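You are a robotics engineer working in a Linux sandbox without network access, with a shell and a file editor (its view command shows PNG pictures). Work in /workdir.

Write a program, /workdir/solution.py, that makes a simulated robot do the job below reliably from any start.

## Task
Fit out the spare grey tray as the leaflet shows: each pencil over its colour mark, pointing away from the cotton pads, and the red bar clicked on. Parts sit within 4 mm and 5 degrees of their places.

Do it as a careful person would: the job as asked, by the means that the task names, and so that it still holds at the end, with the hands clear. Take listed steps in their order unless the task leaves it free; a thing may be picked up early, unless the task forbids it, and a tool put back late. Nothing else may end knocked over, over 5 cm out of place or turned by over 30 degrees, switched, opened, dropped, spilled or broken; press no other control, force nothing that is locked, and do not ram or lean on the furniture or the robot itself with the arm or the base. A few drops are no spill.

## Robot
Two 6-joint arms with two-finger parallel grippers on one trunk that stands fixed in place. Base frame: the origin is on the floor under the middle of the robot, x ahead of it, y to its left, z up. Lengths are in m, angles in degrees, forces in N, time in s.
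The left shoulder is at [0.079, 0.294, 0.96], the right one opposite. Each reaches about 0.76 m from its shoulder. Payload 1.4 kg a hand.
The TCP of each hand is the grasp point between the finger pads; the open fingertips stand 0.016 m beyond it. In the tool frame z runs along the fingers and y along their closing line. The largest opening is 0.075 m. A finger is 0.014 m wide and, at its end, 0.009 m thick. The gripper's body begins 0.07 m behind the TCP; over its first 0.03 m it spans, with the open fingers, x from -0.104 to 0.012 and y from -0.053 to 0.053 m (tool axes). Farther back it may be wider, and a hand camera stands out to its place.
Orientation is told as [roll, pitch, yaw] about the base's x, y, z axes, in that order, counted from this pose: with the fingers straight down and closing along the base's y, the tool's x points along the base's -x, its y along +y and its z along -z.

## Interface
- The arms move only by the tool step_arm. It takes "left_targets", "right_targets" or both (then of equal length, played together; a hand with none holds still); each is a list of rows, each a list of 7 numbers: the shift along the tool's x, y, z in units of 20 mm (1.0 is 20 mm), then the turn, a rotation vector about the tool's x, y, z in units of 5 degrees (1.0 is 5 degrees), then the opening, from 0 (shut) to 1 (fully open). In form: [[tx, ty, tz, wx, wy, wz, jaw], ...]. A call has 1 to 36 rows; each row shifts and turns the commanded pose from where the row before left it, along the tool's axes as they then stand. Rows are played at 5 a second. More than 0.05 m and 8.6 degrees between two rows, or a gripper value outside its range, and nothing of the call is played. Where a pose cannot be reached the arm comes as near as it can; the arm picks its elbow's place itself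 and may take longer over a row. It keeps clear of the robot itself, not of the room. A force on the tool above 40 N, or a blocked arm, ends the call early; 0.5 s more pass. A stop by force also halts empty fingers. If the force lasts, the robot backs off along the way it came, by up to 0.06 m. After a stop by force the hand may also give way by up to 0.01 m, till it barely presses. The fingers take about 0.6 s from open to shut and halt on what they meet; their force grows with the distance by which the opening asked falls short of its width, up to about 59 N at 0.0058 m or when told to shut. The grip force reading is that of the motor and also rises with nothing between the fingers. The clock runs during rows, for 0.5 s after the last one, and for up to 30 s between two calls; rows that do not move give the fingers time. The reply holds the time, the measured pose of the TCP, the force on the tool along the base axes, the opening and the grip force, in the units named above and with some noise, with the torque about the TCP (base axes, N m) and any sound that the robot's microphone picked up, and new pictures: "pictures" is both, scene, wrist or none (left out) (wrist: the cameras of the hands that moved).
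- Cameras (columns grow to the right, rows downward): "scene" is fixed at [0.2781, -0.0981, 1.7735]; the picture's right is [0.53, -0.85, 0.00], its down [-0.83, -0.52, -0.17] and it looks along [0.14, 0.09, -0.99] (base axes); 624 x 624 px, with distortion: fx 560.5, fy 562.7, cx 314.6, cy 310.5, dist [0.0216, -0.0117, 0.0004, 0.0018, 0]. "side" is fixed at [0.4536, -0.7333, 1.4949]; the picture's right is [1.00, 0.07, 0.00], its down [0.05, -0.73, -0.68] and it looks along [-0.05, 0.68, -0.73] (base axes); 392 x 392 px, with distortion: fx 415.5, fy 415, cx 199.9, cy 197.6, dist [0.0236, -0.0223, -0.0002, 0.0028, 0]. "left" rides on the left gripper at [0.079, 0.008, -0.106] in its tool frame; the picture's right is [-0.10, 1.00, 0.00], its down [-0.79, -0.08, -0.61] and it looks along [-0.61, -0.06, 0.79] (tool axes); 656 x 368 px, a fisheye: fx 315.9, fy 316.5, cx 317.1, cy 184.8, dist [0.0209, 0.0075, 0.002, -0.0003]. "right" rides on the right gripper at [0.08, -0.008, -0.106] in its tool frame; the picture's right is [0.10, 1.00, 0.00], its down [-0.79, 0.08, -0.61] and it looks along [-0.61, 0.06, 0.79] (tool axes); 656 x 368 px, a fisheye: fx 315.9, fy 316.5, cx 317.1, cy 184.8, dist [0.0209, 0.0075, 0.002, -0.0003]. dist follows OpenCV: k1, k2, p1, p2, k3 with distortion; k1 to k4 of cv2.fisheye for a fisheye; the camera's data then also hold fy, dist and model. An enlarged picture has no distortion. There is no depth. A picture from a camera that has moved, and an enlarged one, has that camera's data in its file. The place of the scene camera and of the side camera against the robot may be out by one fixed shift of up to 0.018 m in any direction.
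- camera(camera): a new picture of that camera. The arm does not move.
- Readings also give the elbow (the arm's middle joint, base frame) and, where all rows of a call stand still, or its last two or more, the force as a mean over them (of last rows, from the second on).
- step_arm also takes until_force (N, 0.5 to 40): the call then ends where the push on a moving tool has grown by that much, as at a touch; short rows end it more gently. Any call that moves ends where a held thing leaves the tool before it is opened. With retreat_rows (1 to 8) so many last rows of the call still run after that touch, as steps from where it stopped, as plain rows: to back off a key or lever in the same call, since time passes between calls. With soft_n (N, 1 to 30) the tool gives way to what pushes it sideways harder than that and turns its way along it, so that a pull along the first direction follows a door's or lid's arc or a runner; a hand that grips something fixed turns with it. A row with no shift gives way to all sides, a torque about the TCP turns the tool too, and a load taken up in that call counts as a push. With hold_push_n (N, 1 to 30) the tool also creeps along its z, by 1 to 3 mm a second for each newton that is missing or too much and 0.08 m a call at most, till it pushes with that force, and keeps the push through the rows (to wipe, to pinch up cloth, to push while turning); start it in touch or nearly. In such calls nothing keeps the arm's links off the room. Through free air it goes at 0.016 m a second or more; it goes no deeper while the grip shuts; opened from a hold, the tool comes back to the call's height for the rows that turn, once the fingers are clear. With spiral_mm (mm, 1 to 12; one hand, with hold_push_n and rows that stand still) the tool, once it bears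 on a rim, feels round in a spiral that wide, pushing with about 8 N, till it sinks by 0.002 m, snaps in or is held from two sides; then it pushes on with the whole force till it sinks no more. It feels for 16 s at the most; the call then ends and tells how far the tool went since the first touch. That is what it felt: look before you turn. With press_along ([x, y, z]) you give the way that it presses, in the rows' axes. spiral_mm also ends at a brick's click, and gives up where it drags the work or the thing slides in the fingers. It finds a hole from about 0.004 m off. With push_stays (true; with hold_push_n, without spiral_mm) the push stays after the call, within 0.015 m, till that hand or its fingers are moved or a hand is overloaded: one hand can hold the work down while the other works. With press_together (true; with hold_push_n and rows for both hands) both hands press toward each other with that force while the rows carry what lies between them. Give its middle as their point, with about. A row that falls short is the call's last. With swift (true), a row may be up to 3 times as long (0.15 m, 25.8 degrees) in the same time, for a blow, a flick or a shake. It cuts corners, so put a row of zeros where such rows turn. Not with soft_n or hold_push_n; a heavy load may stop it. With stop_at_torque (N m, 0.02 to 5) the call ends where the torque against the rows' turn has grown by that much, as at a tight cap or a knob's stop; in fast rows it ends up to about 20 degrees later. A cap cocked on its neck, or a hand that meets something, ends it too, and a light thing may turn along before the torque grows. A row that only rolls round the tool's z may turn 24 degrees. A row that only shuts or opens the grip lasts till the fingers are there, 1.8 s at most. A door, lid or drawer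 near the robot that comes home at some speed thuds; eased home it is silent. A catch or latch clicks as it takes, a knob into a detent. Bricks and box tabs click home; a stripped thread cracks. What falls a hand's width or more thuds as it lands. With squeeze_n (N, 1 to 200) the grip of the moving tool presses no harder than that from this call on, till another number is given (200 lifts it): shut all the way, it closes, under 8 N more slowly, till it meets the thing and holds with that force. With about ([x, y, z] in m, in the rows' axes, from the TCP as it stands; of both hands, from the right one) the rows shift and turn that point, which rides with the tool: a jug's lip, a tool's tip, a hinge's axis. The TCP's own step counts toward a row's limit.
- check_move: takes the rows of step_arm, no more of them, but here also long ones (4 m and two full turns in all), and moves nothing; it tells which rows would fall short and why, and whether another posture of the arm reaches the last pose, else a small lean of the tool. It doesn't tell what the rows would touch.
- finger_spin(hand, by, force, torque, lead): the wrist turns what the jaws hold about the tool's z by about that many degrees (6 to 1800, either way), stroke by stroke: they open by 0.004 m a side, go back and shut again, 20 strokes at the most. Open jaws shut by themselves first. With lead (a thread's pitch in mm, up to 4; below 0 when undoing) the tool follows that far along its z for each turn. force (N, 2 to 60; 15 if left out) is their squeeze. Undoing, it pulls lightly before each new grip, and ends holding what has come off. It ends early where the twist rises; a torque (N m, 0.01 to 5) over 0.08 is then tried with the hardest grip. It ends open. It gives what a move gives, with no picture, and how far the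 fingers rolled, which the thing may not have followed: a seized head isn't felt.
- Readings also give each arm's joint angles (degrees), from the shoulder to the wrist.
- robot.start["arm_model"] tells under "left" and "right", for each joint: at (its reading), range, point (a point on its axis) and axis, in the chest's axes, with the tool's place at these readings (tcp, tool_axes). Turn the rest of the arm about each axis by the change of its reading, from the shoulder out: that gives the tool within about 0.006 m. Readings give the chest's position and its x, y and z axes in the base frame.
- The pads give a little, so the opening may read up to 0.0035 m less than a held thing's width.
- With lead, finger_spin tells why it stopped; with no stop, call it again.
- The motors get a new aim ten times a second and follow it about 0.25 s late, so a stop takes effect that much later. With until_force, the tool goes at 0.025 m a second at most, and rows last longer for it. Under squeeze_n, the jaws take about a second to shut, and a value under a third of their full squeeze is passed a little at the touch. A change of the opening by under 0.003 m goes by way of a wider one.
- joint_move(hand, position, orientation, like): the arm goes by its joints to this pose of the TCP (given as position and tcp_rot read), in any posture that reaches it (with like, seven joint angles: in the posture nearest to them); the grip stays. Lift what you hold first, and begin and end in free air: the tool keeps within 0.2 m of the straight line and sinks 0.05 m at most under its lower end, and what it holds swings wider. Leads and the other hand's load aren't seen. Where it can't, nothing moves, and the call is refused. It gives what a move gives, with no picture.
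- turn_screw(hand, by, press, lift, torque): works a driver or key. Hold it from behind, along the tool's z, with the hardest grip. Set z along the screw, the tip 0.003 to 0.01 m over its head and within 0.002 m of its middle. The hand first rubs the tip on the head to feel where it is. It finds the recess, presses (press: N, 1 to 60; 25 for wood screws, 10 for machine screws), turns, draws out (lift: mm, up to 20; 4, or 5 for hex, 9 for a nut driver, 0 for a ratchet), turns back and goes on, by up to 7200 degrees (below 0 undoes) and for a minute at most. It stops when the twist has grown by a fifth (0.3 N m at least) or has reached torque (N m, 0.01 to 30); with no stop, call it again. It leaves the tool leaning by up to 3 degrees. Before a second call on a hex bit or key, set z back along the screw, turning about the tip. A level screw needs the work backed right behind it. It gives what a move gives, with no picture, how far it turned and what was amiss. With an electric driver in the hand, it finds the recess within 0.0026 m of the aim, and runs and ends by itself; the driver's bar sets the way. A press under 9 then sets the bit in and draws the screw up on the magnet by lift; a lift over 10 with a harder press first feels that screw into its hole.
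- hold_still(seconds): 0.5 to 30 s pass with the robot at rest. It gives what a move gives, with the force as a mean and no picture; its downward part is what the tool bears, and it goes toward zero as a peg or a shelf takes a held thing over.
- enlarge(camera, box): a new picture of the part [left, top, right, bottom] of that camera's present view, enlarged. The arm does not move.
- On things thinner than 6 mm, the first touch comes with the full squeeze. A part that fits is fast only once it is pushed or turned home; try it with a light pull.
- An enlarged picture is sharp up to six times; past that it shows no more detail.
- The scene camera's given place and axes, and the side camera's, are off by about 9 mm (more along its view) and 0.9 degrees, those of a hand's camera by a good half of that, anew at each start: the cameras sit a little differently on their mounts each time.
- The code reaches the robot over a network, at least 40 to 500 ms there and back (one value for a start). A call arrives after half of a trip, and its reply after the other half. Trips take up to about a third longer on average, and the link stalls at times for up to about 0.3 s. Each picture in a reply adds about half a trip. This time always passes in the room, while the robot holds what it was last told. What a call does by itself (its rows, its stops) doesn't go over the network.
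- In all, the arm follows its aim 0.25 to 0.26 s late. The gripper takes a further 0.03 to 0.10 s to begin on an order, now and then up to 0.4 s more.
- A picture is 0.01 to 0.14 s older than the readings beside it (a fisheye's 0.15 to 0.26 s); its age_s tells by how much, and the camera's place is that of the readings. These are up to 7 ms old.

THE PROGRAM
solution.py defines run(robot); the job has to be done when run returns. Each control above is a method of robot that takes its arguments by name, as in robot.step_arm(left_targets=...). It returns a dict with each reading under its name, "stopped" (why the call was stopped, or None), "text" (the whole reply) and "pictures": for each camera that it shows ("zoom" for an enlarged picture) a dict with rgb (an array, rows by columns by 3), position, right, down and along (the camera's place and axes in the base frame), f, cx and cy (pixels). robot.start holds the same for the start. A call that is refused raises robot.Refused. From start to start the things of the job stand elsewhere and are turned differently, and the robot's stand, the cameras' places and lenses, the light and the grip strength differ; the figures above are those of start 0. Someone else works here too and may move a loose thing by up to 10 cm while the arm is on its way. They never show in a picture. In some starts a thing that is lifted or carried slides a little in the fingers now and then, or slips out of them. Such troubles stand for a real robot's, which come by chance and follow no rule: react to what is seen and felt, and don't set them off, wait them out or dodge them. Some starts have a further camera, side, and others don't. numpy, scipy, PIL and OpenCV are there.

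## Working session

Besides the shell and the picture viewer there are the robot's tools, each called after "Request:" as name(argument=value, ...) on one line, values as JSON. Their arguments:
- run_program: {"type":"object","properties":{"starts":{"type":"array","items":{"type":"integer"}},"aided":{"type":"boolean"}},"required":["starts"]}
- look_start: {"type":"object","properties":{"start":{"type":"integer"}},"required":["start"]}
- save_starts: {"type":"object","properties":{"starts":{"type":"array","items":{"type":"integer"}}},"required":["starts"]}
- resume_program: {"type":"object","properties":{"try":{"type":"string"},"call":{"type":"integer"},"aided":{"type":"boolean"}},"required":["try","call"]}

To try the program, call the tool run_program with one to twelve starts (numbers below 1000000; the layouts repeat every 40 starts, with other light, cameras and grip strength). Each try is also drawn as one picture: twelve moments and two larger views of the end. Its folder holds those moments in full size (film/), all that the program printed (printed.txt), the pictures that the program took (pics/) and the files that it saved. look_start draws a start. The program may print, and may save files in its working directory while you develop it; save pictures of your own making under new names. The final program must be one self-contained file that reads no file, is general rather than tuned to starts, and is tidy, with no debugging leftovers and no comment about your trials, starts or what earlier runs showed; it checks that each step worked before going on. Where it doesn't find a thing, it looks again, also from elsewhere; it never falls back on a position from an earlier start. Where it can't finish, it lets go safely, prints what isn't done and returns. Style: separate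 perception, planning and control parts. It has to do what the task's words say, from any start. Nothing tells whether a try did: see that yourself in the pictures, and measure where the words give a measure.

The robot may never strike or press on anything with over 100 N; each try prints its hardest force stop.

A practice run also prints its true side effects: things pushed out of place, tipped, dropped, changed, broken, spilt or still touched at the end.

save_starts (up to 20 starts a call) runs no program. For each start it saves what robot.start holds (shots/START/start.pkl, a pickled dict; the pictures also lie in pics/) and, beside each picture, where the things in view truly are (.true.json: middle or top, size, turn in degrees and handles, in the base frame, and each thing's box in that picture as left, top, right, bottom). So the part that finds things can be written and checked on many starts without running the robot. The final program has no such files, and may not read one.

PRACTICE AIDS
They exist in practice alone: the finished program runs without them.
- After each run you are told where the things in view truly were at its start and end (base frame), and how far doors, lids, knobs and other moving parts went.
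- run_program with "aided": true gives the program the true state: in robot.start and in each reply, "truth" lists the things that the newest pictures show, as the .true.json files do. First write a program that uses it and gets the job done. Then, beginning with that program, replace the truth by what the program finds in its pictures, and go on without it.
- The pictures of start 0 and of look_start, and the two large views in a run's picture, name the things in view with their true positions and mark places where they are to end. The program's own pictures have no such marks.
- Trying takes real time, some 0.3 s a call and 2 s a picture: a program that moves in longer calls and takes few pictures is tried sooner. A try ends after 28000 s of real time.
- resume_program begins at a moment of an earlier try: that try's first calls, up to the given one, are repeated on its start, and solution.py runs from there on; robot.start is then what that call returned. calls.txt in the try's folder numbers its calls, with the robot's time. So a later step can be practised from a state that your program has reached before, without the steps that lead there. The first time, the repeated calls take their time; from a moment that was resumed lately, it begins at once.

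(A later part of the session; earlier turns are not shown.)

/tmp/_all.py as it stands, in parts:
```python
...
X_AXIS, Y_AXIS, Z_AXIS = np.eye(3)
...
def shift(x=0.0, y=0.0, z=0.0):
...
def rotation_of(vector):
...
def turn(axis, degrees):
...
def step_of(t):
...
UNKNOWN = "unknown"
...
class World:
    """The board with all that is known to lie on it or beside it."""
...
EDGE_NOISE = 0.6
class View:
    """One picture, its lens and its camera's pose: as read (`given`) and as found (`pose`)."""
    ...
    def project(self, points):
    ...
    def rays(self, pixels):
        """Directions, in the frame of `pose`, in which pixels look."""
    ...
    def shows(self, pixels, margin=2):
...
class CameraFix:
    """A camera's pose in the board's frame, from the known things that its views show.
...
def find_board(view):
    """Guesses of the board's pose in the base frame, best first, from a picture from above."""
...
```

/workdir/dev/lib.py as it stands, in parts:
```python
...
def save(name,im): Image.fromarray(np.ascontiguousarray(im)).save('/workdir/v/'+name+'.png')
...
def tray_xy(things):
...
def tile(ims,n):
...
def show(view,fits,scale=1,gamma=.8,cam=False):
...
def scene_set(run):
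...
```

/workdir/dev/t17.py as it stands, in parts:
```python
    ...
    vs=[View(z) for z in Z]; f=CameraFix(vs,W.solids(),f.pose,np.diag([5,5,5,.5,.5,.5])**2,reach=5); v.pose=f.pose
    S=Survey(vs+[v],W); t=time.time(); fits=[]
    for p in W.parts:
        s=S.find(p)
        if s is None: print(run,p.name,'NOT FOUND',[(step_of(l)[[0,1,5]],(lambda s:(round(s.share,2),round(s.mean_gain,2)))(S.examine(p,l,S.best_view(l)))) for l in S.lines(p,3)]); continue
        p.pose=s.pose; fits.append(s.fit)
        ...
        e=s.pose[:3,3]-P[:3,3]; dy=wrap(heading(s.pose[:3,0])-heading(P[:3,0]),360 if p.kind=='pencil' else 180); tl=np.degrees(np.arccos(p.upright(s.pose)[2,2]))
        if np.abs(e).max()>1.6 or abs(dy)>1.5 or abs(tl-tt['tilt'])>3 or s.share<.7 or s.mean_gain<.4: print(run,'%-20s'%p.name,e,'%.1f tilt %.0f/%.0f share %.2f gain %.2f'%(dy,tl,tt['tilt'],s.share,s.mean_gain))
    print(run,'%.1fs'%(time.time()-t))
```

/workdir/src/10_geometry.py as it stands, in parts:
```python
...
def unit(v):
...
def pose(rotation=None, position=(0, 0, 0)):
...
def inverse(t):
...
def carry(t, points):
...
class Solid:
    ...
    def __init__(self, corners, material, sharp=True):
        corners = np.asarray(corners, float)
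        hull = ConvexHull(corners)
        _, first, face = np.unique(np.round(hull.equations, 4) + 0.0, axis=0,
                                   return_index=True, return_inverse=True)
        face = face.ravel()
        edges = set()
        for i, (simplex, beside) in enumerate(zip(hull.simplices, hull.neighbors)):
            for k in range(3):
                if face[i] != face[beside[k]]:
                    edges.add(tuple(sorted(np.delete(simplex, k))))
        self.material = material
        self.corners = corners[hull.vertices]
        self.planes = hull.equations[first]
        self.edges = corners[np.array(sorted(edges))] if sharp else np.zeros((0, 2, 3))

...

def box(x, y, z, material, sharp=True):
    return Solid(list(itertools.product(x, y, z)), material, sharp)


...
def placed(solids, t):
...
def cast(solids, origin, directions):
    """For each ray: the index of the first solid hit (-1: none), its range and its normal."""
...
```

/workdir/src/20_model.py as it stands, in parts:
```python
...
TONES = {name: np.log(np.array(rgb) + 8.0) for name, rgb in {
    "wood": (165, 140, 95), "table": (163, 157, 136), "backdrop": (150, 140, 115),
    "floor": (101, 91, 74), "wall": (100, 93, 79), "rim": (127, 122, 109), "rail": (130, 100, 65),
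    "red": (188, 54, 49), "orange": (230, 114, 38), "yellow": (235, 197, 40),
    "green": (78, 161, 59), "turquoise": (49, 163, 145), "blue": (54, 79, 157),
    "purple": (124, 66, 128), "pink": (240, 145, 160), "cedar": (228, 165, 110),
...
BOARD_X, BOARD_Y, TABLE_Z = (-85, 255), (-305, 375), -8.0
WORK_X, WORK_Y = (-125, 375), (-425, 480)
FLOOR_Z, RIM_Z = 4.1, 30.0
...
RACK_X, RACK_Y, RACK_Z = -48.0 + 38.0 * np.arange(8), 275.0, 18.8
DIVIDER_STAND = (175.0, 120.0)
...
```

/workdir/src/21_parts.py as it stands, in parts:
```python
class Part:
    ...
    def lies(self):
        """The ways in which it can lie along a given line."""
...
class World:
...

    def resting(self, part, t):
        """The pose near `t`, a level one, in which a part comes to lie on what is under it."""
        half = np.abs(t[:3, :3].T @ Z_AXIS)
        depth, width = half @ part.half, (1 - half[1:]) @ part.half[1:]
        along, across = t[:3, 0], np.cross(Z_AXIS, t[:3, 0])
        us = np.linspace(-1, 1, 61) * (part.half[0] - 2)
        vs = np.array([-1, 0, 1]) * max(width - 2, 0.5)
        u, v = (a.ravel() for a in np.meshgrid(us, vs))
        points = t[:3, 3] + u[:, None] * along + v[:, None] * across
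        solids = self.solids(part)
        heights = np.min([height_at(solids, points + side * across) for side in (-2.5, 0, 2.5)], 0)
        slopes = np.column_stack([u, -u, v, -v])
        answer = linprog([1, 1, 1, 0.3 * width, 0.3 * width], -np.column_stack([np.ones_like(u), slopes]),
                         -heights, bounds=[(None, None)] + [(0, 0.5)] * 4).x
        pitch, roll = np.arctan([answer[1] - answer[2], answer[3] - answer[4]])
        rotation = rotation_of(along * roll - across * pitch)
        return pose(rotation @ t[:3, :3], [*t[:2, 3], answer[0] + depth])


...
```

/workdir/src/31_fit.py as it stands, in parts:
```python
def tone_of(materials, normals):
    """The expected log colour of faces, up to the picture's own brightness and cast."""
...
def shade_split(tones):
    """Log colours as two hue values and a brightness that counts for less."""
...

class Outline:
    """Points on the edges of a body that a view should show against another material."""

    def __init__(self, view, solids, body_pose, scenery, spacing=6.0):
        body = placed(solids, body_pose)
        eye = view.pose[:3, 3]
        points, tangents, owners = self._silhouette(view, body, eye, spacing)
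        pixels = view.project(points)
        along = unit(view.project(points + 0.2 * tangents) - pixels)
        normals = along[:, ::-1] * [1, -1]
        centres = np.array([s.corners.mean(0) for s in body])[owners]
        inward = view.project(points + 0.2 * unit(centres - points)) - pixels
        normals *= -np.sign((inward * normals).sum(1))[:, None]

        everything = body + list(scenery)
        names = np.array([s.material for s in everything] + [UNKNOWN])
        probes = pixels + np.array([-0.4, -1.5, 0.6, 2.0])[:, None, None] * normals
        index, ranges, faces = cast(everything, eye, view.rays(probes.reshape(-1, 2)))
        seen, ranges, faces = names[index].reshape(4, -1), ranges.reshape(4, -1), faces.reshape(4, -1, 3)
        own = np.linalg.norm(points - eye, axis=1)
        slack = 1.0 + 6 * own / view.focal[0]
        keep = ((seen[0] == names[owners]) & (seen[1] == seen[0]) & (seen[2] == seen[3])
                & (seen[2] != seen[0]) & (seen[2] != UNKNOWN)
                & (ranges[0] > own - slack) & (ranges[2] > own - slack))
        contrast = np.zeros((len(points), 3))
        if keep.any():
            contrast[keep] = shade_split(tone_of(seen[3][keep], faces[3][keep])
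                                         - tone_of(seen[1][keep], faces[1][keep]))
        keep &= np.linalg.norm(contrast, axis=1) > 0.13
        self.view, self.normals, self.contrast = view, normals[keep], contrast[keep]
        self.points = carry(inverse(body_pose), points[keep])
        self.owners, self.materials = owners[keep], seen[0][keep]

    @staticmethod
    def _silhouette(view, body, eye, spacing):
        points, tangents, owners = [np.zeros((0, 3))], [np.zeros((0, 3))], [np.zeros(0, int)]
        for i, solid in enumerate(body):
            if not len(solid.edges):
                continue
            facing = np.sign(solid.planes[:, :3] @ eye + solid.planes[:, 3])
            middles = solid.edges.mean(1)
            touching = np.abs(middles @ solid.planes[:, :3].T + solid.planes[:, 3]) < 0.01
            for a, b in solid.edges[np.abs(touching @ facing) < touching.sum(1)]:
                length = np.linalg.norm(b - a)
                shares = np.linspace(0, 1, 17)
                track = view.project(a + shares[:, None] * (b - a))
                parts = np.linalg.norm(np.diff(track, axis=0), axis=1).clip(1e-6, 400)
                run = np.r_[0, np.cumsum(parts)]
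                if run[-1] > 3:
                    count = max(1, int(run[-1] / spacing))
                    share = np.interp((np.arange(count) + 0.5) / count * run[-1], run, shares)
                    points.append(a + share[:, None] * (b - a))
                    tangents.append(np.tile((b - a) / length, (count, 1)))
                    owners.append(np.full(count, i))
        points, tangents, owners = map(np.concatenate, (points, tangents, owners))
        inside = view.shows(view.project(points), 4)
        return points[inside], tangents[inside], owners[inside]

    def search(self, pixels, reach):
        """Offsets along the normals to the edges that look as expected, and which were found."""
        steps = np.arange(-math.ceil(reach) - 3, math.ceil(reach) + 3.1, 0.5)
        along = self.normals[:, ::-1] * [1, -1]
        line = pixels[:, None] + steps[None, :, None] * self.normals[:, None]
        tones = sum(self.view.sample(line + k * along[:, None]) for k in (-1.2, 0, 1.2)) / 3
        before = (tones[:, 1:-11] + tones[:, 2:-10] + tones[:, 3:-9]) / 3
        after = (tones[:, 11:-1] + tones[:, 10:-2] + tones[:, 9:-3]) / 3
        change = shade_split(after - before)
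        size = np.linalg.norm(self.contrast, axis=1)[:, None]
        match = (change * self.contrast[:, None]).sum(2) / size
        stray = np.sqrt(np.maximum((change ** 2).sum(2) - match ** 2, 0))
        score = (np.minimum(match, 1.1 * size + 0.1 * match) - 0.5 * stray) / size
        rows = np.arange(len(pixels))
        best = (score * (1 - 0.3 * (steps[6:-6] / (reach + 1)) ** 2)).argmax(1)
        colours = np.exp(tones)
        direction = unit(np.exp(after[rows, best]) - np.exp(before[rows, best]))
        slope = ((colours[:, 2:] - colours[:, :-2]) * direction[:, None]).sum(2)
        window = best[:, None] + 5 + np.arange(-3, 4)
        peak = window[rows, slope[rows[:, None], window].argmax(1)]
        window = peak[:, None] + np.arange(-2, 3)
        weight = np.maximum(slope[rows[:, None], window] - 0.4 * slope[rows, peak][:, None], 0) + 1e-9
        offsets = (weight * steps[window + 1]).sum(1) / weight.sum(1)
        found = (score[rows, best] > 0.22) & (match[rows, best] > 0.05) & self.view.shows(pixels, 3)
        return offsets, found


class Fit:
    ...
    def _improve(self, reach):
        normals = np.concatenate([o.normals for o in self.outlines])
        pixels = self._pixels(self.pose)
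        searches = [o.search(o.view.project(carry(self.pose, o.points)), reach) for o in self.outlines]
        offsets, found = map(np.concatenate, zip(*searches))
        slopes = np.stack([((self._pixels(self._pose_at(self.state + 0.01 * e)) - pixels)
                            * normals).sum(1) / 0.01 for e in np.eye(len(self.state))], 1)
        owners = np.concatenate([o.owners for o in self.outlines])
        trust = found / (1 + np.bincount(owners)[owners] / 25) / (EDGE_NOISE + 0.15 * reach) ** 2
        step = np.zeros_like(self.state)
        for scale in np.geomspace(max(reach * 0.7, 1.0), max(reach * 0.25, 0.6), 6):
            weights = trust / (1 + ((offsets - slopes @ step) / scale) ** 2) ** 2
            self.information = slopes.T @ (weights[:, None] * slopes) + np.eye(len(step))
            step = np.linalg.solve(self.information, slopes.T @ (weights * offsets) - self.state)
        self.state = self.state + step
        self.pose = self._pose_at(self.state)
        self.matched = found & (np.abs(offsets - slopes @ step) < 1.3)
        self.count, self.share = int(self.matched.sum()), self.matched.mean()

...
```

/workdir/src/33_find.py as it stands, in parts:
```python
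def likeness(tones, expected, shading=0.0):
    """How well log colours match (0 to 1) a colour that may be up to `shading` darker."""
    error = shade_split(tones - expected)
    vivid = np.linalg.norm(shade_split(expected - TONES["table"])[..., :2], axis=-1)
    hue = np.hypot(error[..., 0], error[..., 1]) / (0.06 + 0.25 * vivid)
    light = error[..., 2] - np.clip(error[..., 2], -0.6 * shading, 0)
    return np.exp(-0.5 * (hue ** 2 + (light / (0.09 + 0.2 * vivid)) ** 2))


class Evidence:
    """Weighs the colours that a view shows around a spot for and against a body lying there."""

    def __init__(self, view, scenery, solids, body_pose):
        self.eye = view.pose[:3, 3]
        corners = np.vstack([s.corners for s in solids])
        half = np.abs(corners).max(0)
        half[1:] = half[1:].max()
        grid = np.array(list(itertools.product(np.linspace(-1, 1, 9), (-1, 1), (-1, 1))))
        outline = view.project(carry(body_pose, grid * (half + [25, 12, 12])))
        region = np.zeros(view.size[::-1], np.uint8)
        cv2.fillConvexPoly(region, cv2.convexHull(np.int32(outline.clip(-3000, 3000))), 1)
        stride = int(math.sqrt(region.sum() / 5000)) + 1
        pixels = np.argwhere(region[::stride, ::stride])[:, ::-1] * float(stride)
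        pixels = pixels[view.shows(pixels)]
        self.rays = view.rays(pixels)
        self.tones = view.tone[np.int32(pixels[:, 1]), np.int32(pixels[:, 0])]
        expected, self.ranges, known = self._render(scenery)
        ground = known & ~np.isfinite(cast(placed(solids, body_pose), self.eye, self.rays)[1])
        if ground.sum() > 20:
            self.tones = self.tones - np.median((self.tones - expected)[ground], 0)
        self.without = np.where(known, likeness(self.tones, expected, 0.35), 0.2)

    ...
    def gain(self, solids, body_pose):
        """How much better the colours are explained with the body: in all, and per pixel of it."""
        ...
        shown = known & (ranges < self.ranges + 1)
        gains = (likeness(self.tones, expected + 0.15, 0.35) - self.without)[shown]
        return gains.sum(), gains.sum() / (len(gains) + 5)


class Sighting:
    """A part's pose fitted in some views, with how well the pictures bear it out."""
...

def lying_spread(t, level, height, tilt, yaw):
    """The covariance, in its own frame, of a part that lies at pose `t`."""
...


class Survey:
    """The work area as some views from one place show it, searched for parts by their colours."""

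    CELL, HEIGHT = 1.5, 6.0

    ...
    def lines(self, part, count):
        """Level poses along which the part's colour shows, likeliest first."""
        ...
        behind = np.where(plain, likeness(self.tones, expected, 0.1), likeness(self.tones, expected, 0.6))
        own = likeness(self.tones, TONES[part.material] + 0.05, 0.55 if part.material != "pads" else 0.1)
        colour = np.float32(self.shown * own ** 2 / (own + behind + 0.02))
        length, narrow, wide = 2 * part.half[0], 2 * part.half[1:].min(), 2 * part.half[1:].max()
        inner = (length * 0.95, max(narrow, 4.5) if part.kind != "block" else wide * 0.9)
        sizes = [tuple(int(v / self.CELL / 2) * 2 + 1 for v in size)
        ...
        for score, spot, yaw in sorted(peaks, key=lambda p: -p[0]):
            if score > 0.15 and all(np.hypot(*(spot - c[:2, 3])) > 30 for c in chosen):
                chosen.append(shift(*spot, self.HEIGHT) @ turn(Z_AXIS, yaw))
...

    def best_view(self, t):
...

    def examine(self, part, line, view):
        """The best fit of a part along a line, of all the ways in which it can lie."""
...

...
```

View /workdir/v/a.png

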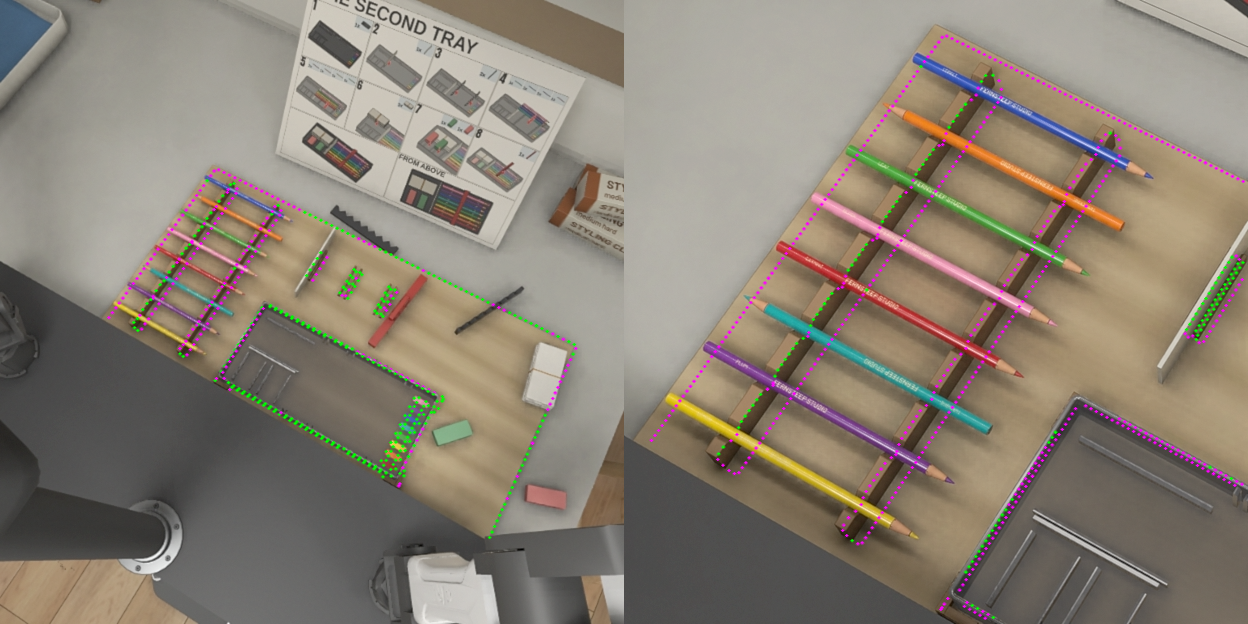

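```bash
cd /workdir && python - <<'E'
s=open('src/31_fit.py').read()
a=s.index('class Outline:'); b=s.index('    def search(')
s=s[:a]+'''class Outline:
    """Points on those edges of a body at which a view should show a change of colour or shade."""

    def __init__(self, view, solids, body_pose, scenery, spacing=6.0):
        body = placed(solids, body_pose)
        eye = view.pose[:3, 3]
        points, tangents, inward, owners = self._edge_points(view, body, eye, spacing)
        pixels = view.project(points)
        along = unit(view.project(points + 0.2 * tangents) - pixels)
        normals = along[:, ::-1] * [1, -1]
        normals *= -np.sign(((view.project(points + 0.2 * inward) - pixels) * normals).sum(1))[:, None]

        everything = body + list(scenery)
        names = np.array([s.material for s in everything] + [UNKNOWN])
        probes = pixels + np.array([-0.5, -1.6, 0.6, 2.0])[:, None, None] * normals
        index, ranges, faces = cast(everything, eye, view.rays(probes.reshape(-1, 2)))
        seen, ranges, faces = names[index].reshape(4, -1), ranges.reshape(4, -1), faces.reshape(4, -1, 3)
        own = np.linalg.norm(points - eye, axis=1)
        slack = 1.0 + 6 * own / view.focal[0]
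        keep = ((seen[0] == names[owners]) & (seen[1] == seen[0]) & (seen[2] == seen[3])
                & (seen[0] != UNKNOWN) & (seen[2] != UNKNOWN)
                & (np.abs(ranges[0] - own) < 3 * slack) & (ranges[2] > own - slack))
        contrast = np.zeros((len(points), 3))
        if keep.any():
            contrast[keep] = shade_split(tone_of(seen[3][keep], faces[3][keep])
                                         - tone_of(seen[1][keep], faces[1][keep]))
        keep &= np.linalg.norm(contrast, axis=1) > 0.13
        self.view, self.normals, self.contrast = view, normals[keep], contrast[keep]
        self.points, self.materials = carry(inverse(body_pose), points[keep]), seen[0][keep]

    @staticmethod
    def _edge_points(view, body, eye, spacing):
        """Evenly spaced points on outlines and creases, their tangents, and the way into a face."""
        rows = []
        for i, solid in enumerate(body):
            if len(solid.edges):
                facing = solid.planes[:, :3] @ eye + solid.planes[:, 3] > 0
                front = facing[solid.sides]
                light = solid.planes[solid.sides, 2].clip(0, 1)
                useful = (front.sum(1) == 1) | front.all(1) & (np.ptp(light, axis=1) > 0.5)
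                lit = solid.sides[np.arange(len(front)), (front * (1 + light)).argmax(1)]
                rows.append((solid.edges[useful], solid.middles[lit[useful]], np.full(useful.sum(), i)))
        edges, middles, owners = map(np.concatenate, zip(*rows))
        shares = np.linspace(0, 1, 13)
        spans = edges[:, 1] - edges[:, 0]
        track = view.project(edges[:, :1] + shares[:, None] * spans[:, None])
        run = np.linalg.norm(np.diff(track, axis=1), axis=2).clip(1e-6, 400)
        run = np.cumsum(np.pad(run, ((0, 0), (1, 0))), axis=1)
        which, places = [np.zeros(0, int)], [np.zeros(0)]
        for k in np.flatnonzero((run[:, -1] > 3) & view.shows(track, -60).any(1)):
            count = max(1, int(run[k, -1] / spacing))
            places.append(np.interp((np.arange(count) + 0.5) / count * run[k, -1], run[k], shares))
            which.append(np.full(count, k))
        which, places = np.concatenate(which), np.concatenate(places)
        points = edges[which, 0] + places[:, None] * spans[which]
        inside = view.shows(view.project(points), 4)
        points, which = points[inside], which[inside]
        return points, unit(spans[which]), unit(middles[which] - points), owners[which]

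'''+s[b:]
s=s.replace("score = (np.minimum(match, 1.1 * size + 0.1 * match) - 0.5 * stray) / size",
"score = (np.minimum(match, size + 0.1 * match) - 0.25 * (match - 1.8 * size).clip(0, 2 * size)\n                 - 0.5 * stray) / size")
s=s.replace('''        owners = np.concatenate([o.owners for o in self.outlines])
        trust = found / (1 + np.bincount(owners)[owners] / 25) / (EDGE_NOISE + 0.15 * reach) ** 2''','''        _, group, sizes = np.unique(np.concatenate([o.materials for o in self.outlines]),
                                    return_inverse=True, return_counts=True)
        trust = found / (1 + sizes[group] / 70) / (EDGE_NOISE + 0.15 * reach) ** 2''')
open('src/31_fit.py','w').write(s)
s=open('src/10_geometry.py').read()
a=s.index('        edges = set()'); b=s.index('def box(')
s=s[:a]+'''        edges = {}
        for i, (simplex, beside) in enumerate(zip(hull.simplices, hull.neighbors)):
            for k in range(3):
                if sharp and face[i] != face[beside[k]]:
                    edges[tuple(sorted(np.delete(simplex, k)))] = face[i], face[beside[k]]
        self.material = material
        self.corners = corners[hull.vertices]
        self.planes = hull.equations[first]
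        self.middles = np.array([corners[hull.simplices[face == k]].mean((0, 1)) for k in range(len(first))])
        self.edges = corners[np.array(list(edges), int).reshape(-1, 2)]
        self.sides = np.array(list(edges.values()), int).reshape(-1, 2)

    def at(self, t):
        other = copy.copy(self)
        other.corners, other.middles, other.edges = (carry(t, p) for p in (self.corners, self.middles, self.edges))
        other.planes = self.planes @ inverse(t)
        return other


'''+s[b:]
open('src/10_geometry.py','w').write(s)
E
time python dev/t18.py
```

```text
009_start7 ['0.60', '0.60', '0.60', '0.60', '0.72', '0.72', '0.72'] [ 4.39 39.39 11.96  1.07 -0.22 -0.28]
009_start2 ['0.70', '0.70', '0.70', '0.69', '0.81', '0.81', '0.81'] [-1.43  6.26  4.04  0.22 -0.33  0.4 ]
009_start10 ['0.64', '0.65', '0.64', '0.64', '0.77', '0.77', '0.77'] [-15.14 -15.31  -3.49  -0.1    0.67  -0.73]
009_start17 ['0.80', '0.79', '0.80', '0.80', '0.79', '0.79', '0.79'] [ 4.33  9.64 -5.04 -0.27 -0.79  0.66]
008_start3 ['0.79', '0.80', '0.80', '0.80', '0.81', '0.81', '0.80'] [17.81  1.84  8.98 -0.15 -0.5   0.12]
008_start8 ['0.73', '0.73', '0.74', '0.75', '0.76', '0.76', '0.76'] [-11.79  21.94  -7.64   1.     0.14   0.37]
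005_start5 ['0.75', '0.75', '0.76', '0.76', '0.76', '0.77', '0.78'] [ -4.44  -8.48 -20.35  -0.65   1.1    0.11]
005_start14 ['0.73', '0.73', '0.73', '0.73', '0.69', '0.69', '0.69'] [ -6.6  -17.94  -0.82   0.06   0.26  -0.85]
real	1m0.809s
user	1m0.768s
sys	0m2.801s
```

```bash
cd /workdir && python - <<'E'
s=open('src/33_find.py').read()
a=s.index('def likeness'); b=s.index('class Evidence')
s=s[:a]+'''def chroma(tones):
    """The hue and saturation of log colours as a point in a plane; grey lies at its origin."""
    r, g, b = np.moveaxis(np.exp(tones - TONES["table"]), -1, 0)
    return np.stack([(r - g) * 2.1, (r + g - 2 * b) * 1.2], -1) / (r + g + b)[..., None]


def likeness(tones, expected, shading=0.0):
    """How well log colours match (0 to 1) a colour that may be up to `shading` darker."""
    wanted = chroma(expected)
    error, vivid = chroma(tones) - wanted, np.linalg.norm(wanted, axis=-1)
    radial = (error * unit(wanted)).sum(-1)
    aside = (error ** 2).sum(-1) - radial ** 2
    light = np.log(np.exp(tones).sum(-1) / np.exp(expected).sum(-1))
    light = light - np.clip(light, -shading, 0)
    return np.exp(-0.5 * (aside / (0.05 + 0.08 * vivid) ** 2 + (radial / (0.06 + 0.25 * vivid)) ** 2
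                          + (light / (0.14 + 0.3 * vivid)) ** 2))


'''+s[b:]
s=s.replace("likeness(self.tones, expected, 0.35), 0.2)","likeness(self.tones, expected, 0.25), 0.4)")
s=s.replace("likeness(self.tones, expected + 0.15, 0.35)","likeness(self.tones, expected + 0.1, 0.3)")
s=s.replace('''0.55 if part.material != "pads" else 0.1)''','''0.1 if pale else 0.55)''').replace('''        own = likeness(''','''        pale = part.material in ("pads", "divider")
        own = likeness(''')
s=s.replace('''max(narrow, 4.5) if part.kind != "block" else wide * 0.9)''','''wide * 0.9 if pale or part.kind == "block" else narrow)''')
s=s.replace('''            if score > 0.15 and all(np.hypot(*(spot - c[:2, 3])) > 30 for c in chosen):''','''            offsets = [np.abs((spot - c[:2, 3]) @ c[:2, :2]) for c in chosen]
            if score > 0.15 and all(x > length / 2 or y > wide / 2 + 8 for x, y in offsets):''')
a=s.index('    def examine(')
s=s[:a]+'''    def examine(self, part, guesses):
        """The best fit of a part out of some level poses that it may lie in."""
        view = self.best_view(guesses[0])
        scenery = self.world.solids(part) + self.blinds
        evidence = Evidence(view, scenery, part.solids, guesses[0])
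        reach = min(25.0, 3 + 6 * view.focal[0] / np.linalg.norm((guesses[0] - view.pose)[:3, 3]))
        sightings = []
        for level in guesses:
            guess, covariance = self.world.lying(part, level)
            sighting = Sighting([view], part, guess, covariance, scenery, reach)
            sighting.gain, sighting.mean_gain = evidence.gain(part.solids, sighting.pose)
            sightings.append(sighting)
        return max(sightings, key=lambda s: s.gain * (0.5 + s.share))

    def along(self, part, line):
        """Level poses in which a part would show its colour along a line."""
        eye = self.views[0].pose[:3, 3]
        guesses = []
        for lie in part.lies():
            level = line @ lie
            height = self.world.resting(part, level)[2, 3]
            level[:3, 3] = eye + (line[:3, 3] - eye) * (height - eye[2]) / (self.HEIGHT - eye[2])
            guesses.append(level @ shift(9.0 if part.kind == "pencil" else 0.0))
        return guesses

    def in_store(self, part):
        """The part's pose if it lies in the rack or stands in its holder."""
        if part.kind == "pencil":
            rows = np.abs(self.ys - RACK_Y) < 70
            own = likeness(self.tones[rows], TONES[part.material] + 0.05, 0.55) * self.shown[rows]
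            eye = self.views[0].pose[:3, 3]
            seen_at = eye[0] + (RACK_X - eye[0]) * (self.HEIGHT - eye[2]) / (RACK_Z - eye[2])
            x = RACK_X[np.interp(seen_at, self.xs, ndimage.uniform_filter1d(own.mean(0), 3)).argmax()]
            sighting = self.examine(part, [shift(x, RACK_Y) @ turn(Z_AXIS, a) for a in (-90, 90)])
            return sighting if sighting.share > 0.7 and sighting.mean_gain > 0.25 else None
        if part.material == "divider":
            sighting = self.examine(part, [shift(*DIVIDER_STAND)])
            return sighting if sighting.share > 0.6 and sighting.mean_gain > 0.05 else None
        return None

    def find(self, part):
        """The part's likeliest pose; None if nothing looks enough like it."""
        sighting = self.in_store(part)
        if sighting is not None:
            return sighting
        sightings = []
        for line in self.lines(part, 3):
            sighting = self.examine(part, self.along(part, line))
            if sighting.share > 0.45 and sighting.mean_gain > 0.17:
                sightings.append(sighting)
                if sighting.share > 0.75 and sighting.mean_gain > 0.25:
                    break
        return max(sightings, key=lambda s: s.share * s.mean_gain, default=None)
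'''
a=s.index('def lying_spread'); b=s.index('class Survey')
s=s[:a]+s[b:]
open('src/33_find.py','w').write(s)
s=open('src/21_parts.py').read()
a=s.index('    def resting(')
s=s[:a]+'''    def resting(self, part, level):
        """The pose in which a part, let down from a level pose, comes to lie on what is under it."""
        along, across = level[:3, 0], np.cross(Z_AXIS, level[:3, 0])
        width = np.abs(across @ level[:3, :3]) @ part.half
        u, v = (a.ravel() for a in np.meshgrid(np.linspace(-1, 1, 61) * (part.half[0] - 0.7),
                                               np.array([-1, 0, 1]) * max(width - 1.5, 0.3)))
        offsets = u[:, None] * along + v[:, None] * across
        over = turn(along, 180)
        belly = height_at(placed(part.solids, over @ pose(level[:3, :3])), carry(over, offsets))
        solids, points = self.solids(part), level[:3, 3] + offsets
        ground = np.min([height_at(solids, points + side * across) for side in (-2, -1, 0, 1, 2)], 0)
        needed = (np.maximum(ground, TABLE_Z) + belly).clip(-100)
        answer = linprog([1, 1, 1, 0.3 * width, 0.3 * width], -np.column_stack([np.ones_like(u), u, -u, v, -v]),
                         -needed, bounds=[(None, None)] + [(0, 0.5)] * 4).x
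        pitch, roll = np.arctan([answer[1] - answer[2], answer[3] - answer[4]])
        rotation = rotation_of(along * roll * (part.kind != "pencil") - across * pitch)
        return pose(rotation @ level[:3, :3], [*level[:2, 3], answer[0]])

    def lying(self, part, level):
        """Where a part lies near a level pose, and how unsure that is (in the part's frame)."""
        guess = self.resting(part, level)
        covariance = lying_spread(guess, 4, 1.5, 2.0, 3)
        for x, y in ((5, 0), (-5, 0), (0, 4), (0, -4)):
            other = self.resting(part, shift(*(x * level[:3, 0] + y * np.cross(Z_AXIS, level[:3, 0]))) @ level)
            other[:2, 3] = guess[:2, 3]
            step = step_of(inverse(guess) @ other)
            covariance += np.outer(step, step) / 4
        return guess, covariance


def lying_spread(t, level, height, tilt, yaw):
    """The covariance, in its own frame, of a part that lies at pose `t`."""
    axes = np.kron(np.eye(2), t[:3, :3].T)
    return axes @ np.diag(np.array([level, level, height, tilt, tilt, yaw]) ** 2) @ axes.T


def height_at(solids, points):
    """The height of the topmost solid over each point; minus infinity where there is none."""
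    eye = np.r_[points[:, :2].mean(0), 1e6]
    rays = unit(points * [1, 1, 0] - eye)
    return eye[2] + cast(solids, eye, rays)[1] * rays[:, 2]
'''
open('src/21_parts.py','w').write(s)
s=open('src/20_model.py').read()
s=s.replace("WORK_X, WORK_Y = (-125, 375), (-425, 480)","WORK_X, WORK_Y = (-115, 340), (-410, 480)")
open('src/20_model.py','w').write(s)
s=open('dev/t17.py').read()
s=s.replace("S=Survey(vs+[v],W)","S=Survey(vs+[v],W,placed([box((-200,160),(-430,430),(900,919),UNKNOWN,False)],inverse(G[0])))").replace("for p in W.parts:","for p in W.parts[::-1]:").replace("S.examine(p,l,S.best_view(l))","S.examine(p,S.along(p,l))").replace("s.mean_gain<.4","s.mean_gain<.3")
open('dev/t17.py','w').write(s)
E
cat > dev/r17.sh <<'E'
(OMP_NUM_THREADS=1 python dev/t17.py 009_start7 009_start2 009_start10 009_start17 > /tmp/o1.txt 2>&1 & OMP_NUM_THREADS=1 python dev/t17.py 008_start3 008_start8 005_start5 005_start14 >/tmp/o2.txt 2>&1; wait); cat /tmp/o1.txt /tmp/o2.txt
E
sh dev/r17.sh
```

```text
009_start7 red bar              [ 0.19 -0.17  0.07] 0.5 tilt 2/1 share 0.69 gain 0.86
009_start7 green eraser NOT FOUND []
009_start7 cotton pads NOT FOUND [(array([  43.75, -307.  ,  165.  ]), (np.float64(0.04), np.float64(0.16))), (array([ 114.96, -368.73,  125.  ]), (np.float64(0.2), np.float64(0.18))), (array([ -20.96, -180.25,    5.  ]), (np.float64(0.23), np.float64(0.46)))]
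009_start7 red pencil           [ 0.37 -0.29 -1.77] -0.0 tilt 0/0 share 0.99 gain 0.61
009_start7 orange pencil        [ 0.37  2.14 -1.33] 0.1 tilt 0/0 share 1.00 gain 0.71
009_start7 yellow pencil        [ 0.2   0.19 -1.74] 0.0 tilt 0/0 share 0.99 gain 0.75
009_start7 green pencil         [ 0.48 -0.1  -1.7 ] -0.1 tilt 0/0 share 0.97 gain 0.56
009_start7 blue pencil          [ 0.63  0.27 -1.62] -0.1 tilt 0/0 share 0.97 gain 0.64
009_start7 purple pencil        [ 0.23 -0.49 -1.75] 0.0 tilt 0/0 share 0.99 gain 0.61
009_start7 pink pencil          [ 0.36  0.24 -1.7 ] -0.1 tilt 0/0 share 0.97 gain 0.83
009_start7 second pencil rest   [ 6.04  7.67 -0.18] 0.1 tilt 180/0 share 0.52 gain 0.25
009_start7 first pencil rest NOT FOUND [(array([240.55, -27.1 ,  12.  ]), (np.float64(0.39), np.float64(0.34))), (array([ -78.51, -219.51,   86.  ]), (np.float64(0.09), np.float64(-0.29))), (array([ -80.61, -287.2 ,   92.  ]), (np.float64(0.2), np.float64(-0.14)))]
009_start7 divider NOT FOUND [(array([ 107.93, -353.93,  128.  ]), (np.float64(0.33), np.float64(-0.01))), (array([ -43.69, -266.64,   66.  ]), (np.float64(0.02), np.float64(-0.36))), (array([ -23.39, -304.09,    4.  ]), (np.float64(0.1), np.float64(0.02)))]
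009_start7 28.6s
009_start2 cotton pads          [-0.81  0.79 -0.24] -1.0 tilt 4/0 share 0.72 gain 0.75
009_start2 red pencil           [ 0.45 -0.15 -1.81] -0.0 tilt 0/0 share 0.98 gain 0.59
009_start2 orange pencil        [ 0.54  1.76 -1.49] 0.2 tilt 0/0 share 0.99 gain 0.73
009_start2 yellow pencil        [ 0.2   0.16 -1.82] -0.0 tilt 0/0 share 0.98 gain 0.70
009_start2 green pencil         [ 0.6  -0.21 -1.75] -0.1 tilt 0/0 share 0.95 gain 0.54
009_start2 turquoise pencil     [ 0.26  1.37 -1.62] 0.2 tilt 0/0 share 0.98 gain 0.64
009_start2 blue pencil          [ 0.79  0.11 -1.66] -0.1 tilt 0/0 share 0.97 gain 0.61
009_start2 purple pencil        [ 0.22 -0.24 -1.72] 0.0 tilt 0/0 share 0.99 gain 0.56
009_start2 pink pencil          [ 0.48  0.25 -1.79] -0.0 tilt 0/0 share 0.96 gain 0.80
009_start2 second pencil rest   [-1.71  0.09  3.92] 3.5 tilt 89/90 share 0.98 gain 0.67
009_start2 first pencil rest    [-0.16 -0.53 -0.17] -0.1 tilt 180/0 share 0.64 gain 0.36
009_start2 divider              [-0.34 -0.36 -0.04] 0.1 tilt 2/0 share 0.89 gain 0.17
009_start2 14.7s
009_start10 cotton pads          [ 0.24  0.8  -0.1 ] 0.3 tilt 4/0 share 0.71 gain 0.72
009_start10 red pencil           [ 0.38 -0.73 -1.72] -0.0 tilt 0/0 share 1.00 gain 0.55
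009_start10 orange pencil        [ 0.25  1.1  -1.74] 0.1 tilt 0/0 share 0.99 gain 0.67
009_start10 yellow pencil        [ 0.43 -0.3  -1.75] -0.0 tilt 0/0 share 1.00 gain 0.76
009_start10 green pencil         [ 0.29 -0.81 -1.71] -0.0 tilt 0/0 share 0.97 gain 0.50
009_start10 turquoise pencil     [ 0.37  1.   -1.72] 0.1 tilt 0/0 share 0.99 gain 0.66
009_start10 blue pencil          [ 0.2  -0.68 -1.7 ] -0.1 tilt 0/0 share 0.98 gain 0.62
009_start10 purple pencil        [ 0.42 -0.65 -1.66] -0.0 tilt 0/0 share 0.99 gain 0.53
009_start10 pink pencil          [ 0.33 -0.27 -1.75] -0.0 tilt 0/0 share 0.99 gain 0.78
009_start10 second pencil rest   [-0.34  0.72 -0.38] -0.0 tilt 180/0 share 0.70 gain 0.27
009_start10 first pencil rest    [-0.06 -0.09 -0.34] -0.5 tilt 0/0 share 0.66 gain 0.27
009_start10 divider              [-0.37  0.2  -0.06] -0.0 tilt 0/0 share 0.80 gain 0.11
009_start10 15.7s
009_start17 red bar              [-1.9  -0.14  2.42] -0.0 tilt 131/0 share 0.58 gain 0.76
009_start17 cotton pads          [ 0.06  2.47 -0.14] -0.1 tilt 5/5 share 0.54 gain 0.72
009_start17 red pencil           [ 0.3  -0.22 -1.74] -0.0 tilt 0/0 share 0.99 gain 0.61
009_start17 orange pencil        [ 0.37  1.63 -1.45] 0.1 tilt 0/0 share 1.00 gain 0.73
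009_start17 yellow pencil        [ 0.1   0.12 -1.77] 0.0 tilt 0/0 share 1.00 gain 0.80
009_start17 green pencil         [ 0.44 -0.18 -1.74] -0.0 tilt 0/0 share 0.96 gain 0.53
009_start17 blue pencil          [ 0.61  0.06 -1.65] -0.1 tilt 0/0 share 0.99 gain 0.63
009_start17 purple pencil        [ 0.17 -0.39 -1.76] -0.0 tilt 0/0 share 1.00 gain 0.59
009_start17 pink pencil          [ 0.34  0.36 -1.71] -0.0 tilt 0/0 share 0.99 gain 0.83
009_start17 first pencil rest    [-0.07  0.1  -0.3 ] 0.3 tilt 0/0 share 0.55 gain 0.34
009_start17 divider              [-0.42 -0.21 -0.02] 0.0 tilt 0/0 share 0.96 gain 0.11
009_start17 18.3s
008_start3 pink eraser          [ 0.04  1.05 -0.  ] 0.7 tilt 9/10 share 0.70 gain 0.90
008_start3 cotton pads          [-1.04  0.92  0.16] 0.2 tilt 1/0 share 0.62 gain 0.77
008_start3 red pencil           [ 0.09 -0.36 -1.74] -0.0 tilt 0/0 share 1.00 gain 0.58
008_start3 orange pencil        [ 0.12  1.62 -1.55] 0.1 tilt 0/0 share 1.00 gain 0.74
008_start3 yellow pencil        [-0.26  0.33 -1.63] 0.0 tilt 0/0 share 1.00 gain 0.62
008_start3 green pencil         [ 0.2  -0.61 -1.75] -0.1 tilt 0/0 share 0.99 gain 0.53
008_start3 blue pencil          [ 0.24 -0.24 -1.68] -0.1 tilt 0/0 share 0.99 gain 0.63
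008_start3 purple pencil        [-0.04 -0.54 -1.75] -0.0 tilt 0/0 share 1.00 gain 0.57
008_start3 pink pencil          [ 0.09  0.2  -1.76] -0.0 tilt 0/0 share 1.00 gain 0.76
008_start3 second pencil rest   [ 0.12  0.22 -0.29] 0.0 tilt 0/0 share 0.57 gain 0.40
008_start3 first pencil rest    [-0.62  0.08 -0.51] -0.4 tilt 5/6 share 0.56 gain 0.38
008_start3 divider              [-0.57 -0.26 -0.05] 0.1 tilt 0/0 share 0.88 gain 0.16
008_start3 15.4s
008_start8 cotton pads          [-0.12 -1.28 -0.14] -0.2 tilt 8/8 share 0.70 gain 0.47
008_start8 red pencil           [ 0.21 -0.58 -1.72] -0.0 tilt 0/0 share 1.00 gain 0.60
008_start8 orange pencil        [ 0.33 -0.68 -1.79] -0.1 tilt 0/0 share 1.00 gain 0.76
008_start8 yellow pencil        [-0.04  0.13 -1.71] 0.0 tilt 0/0 share 1.00 gain 0.68
008_start8 green pencil         [ 0.28 -0.67 -1.71] -0.0 tilt 0/0 share 0.96 gain 0.52
008_start8 turquoise pencil     [ 0.18 -0.88 -1.85] 0.0 tilt 0/0 share 0.90 gain 0.64
008_start8 blue pencil          [ 0.22 -0.38 -1.68] -0.1 tilt 0/0 share 0.98 gain 0.58
008_start8 purple pencil        [ 0.04 -0.35 -1.73] -0.0 tilt 0/0 share 0.99 gain 0.55
008_start8 pink pencil          [ 0.2   0.03 -1.73] -0.0 tilt 0/0 share 1.00 gain 0.79
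008_start8 second pencil rest   [-0.65  0.45 -0.16] -0.5 tilt 0/0 share 0.53 gain 0.46
008_start8 first pencil rest    [-5.18 -1.34 12.49] -0.4 tilt 139/0 share 0.98 gain 0.35
008_start8 divider              [-0.38 -0.25 -0.02] 0.0 tilt 0/0 share 0.83 gain 0.19
008_start8 16.5s
005_start5 red bar              [ 0.15 -0.25  0.68] -0.1 tilt 3/2 share 0.55 gain 0.91
005_start5 green eraser         [ 0.64 -0.84 -1.77] 2.2 tilt 19/22 share 0.96 gain 0.82
005_start5 cotton pads NOT FOUND [(array([ -54.62, -263.44,   50.  ]), (np.float64(0.4), np.float64(0.8)))]
005_start5 red pencil           [ 0.39  0.   -1.65] 0.2 tilt 1/0 share 0.98 gain 0.55
005_start5 yellow pencil        [ 0.15  0.2  -1.62] 0.0 tilt 1/0 share 0.95 gain 0.61
005_start5 turquoise pencil     [ 0.32  1.44 -1.65] 0.1 tilt 0/0 share 0.96 gain 0.67
005_start5 second pencil rest   [-1.92 -0.21  4.57] 0.8 tilt 90/90 share 0.98 gain 0.64
005_start5 divider              [-0.05 -0.19 -0.08] 0.0 tilt 0/0 share 0.78 gain 0.15
005_start5 14.9s
005_start14 red bar NOT FOUND [(array([ 279.75, -110.66,   88.  ]), (np.float64(0.44), np.float64(0.64))), (array([ 301.22, -125.19,  118.  ]), (np.float64(0.04), np.float64(-0.09))), (array([305.89, -90.74,  54.  ]), (np.float64(0.02), np.float64(-0.3)))]
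005_start14 cotton pads NOT FOUND [(array([  46.16, -348.94,  145.  ]), (np.float64(0.29), np.float64(0.67)))]
005_start14 red pencil           [ 0.42  0.7  -1.87] -0.0 tilt 0/0 share 1.00 gain 0.57
005_start14 orange pencil        [ 0.62  1.9  -1.36] -0.1 tilt 0/0 share 0.96 gain 0.63
005_start14 yellow pencil        [ 0.09 -0.08 -1.64] 0.1 tilt 1/0 share 0.95 gain 0.58
005_start14 green pencil         [ 0.62  0.14 -1.69] 0.4 tilt 1/0 share 0.97 gain 0.54
005_start14 turquoise pencil     [ 0.31  1.67 -1.75] -0.0 tilt 0/0 share 0.97 gain 0.66
005_start14 blue pencil          [ 1.01  1.01 -1.82] 0.0 tilt 0/0 share 1.00 gain 0.65
005_start14 first pencil rest    [ 0.42  0.07 -0.37] -0.1 tilt 0/0 share 0.59 gain 0.28
005_start14 divider              [-0.27 -0.12 -0.15] 0.1 tilt 1/0 share 0.81 gain 0.14
005_start14 26.6s
```

```bash
cd /workdir && cat > dev/t19.py <<'E'
exec(open('/workdir/dev/lib.py').read())
ims=[]
for run,names in (('005_start5',['pads','rest','bar']),('005_start14',['pads','bar','rest']),('009_start2',['pads'])):
    pic,Z,T=scene_set(run); v=View(pic); O=np.r_[tray_xy(T),748]; W=World()
    G=find_board(v)
    f=CameraFix([v],W.solids(),inverse(G[0])@v.given,np.diag([15,15,15,1.2,1.2,1.2])**2,reach=10)
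    vs=[View(z) for z in Z]; f=CameraFix(vs,W.solids(),f.pose,np.diag([5,5,5,.5,.5,.5])**2,reach=5); v.pose=f.pose
    S=Survey(vs+[v],W)
    for n in names:
        p=[p for p in W.parts if p.material==n][0]
        l=S.lines(p,1)[0]; s=S.examine(p,S.along(p,l)); vv=S.best_view(l); print(run,n,s.share,s.mean_gain,step_of(s.pose))
        if run[:3]=='005': ims.append(show(vv,[s.fit]))
save('a',tile(ims,3))
E
python dev/t19.py
```

```text
005_start5 pads 0.3972602739726027 0.7961272283669824 [ -56.36 -261.47   12.14   -4.49   -1.99   51.14]
005_start5 rest 0.9826086956521739 0.6492509099220403 [305.08 186.79  -0.43  45.71  99.94 101.91]
005_start5 bar 0.553314121037464 0.9088907143700442 [ 235.15 -115.25    9.68    1.39    2.39   30.84]
005_start14 pads 0.2867132867132867 0.6734124870639945 [  47.36 -347.21    3.34   -1.78    1.65  146.21]
005_start14 bar 0.4377880184331797 0.6385240193397878 [ 284.59 -107.8    -2.36   76.4    74.8    63.32]
005_start14 rest 0.7370242214532872 0.35136191866201205 [ 150.11 -106.94    8.92    0.09   -0.01   72.89]
009_start2 pads 0.7156862745098039 0.7497508328691983 [ 181.19 -279.21   11.76   -0.61    4.19    8.02]
```

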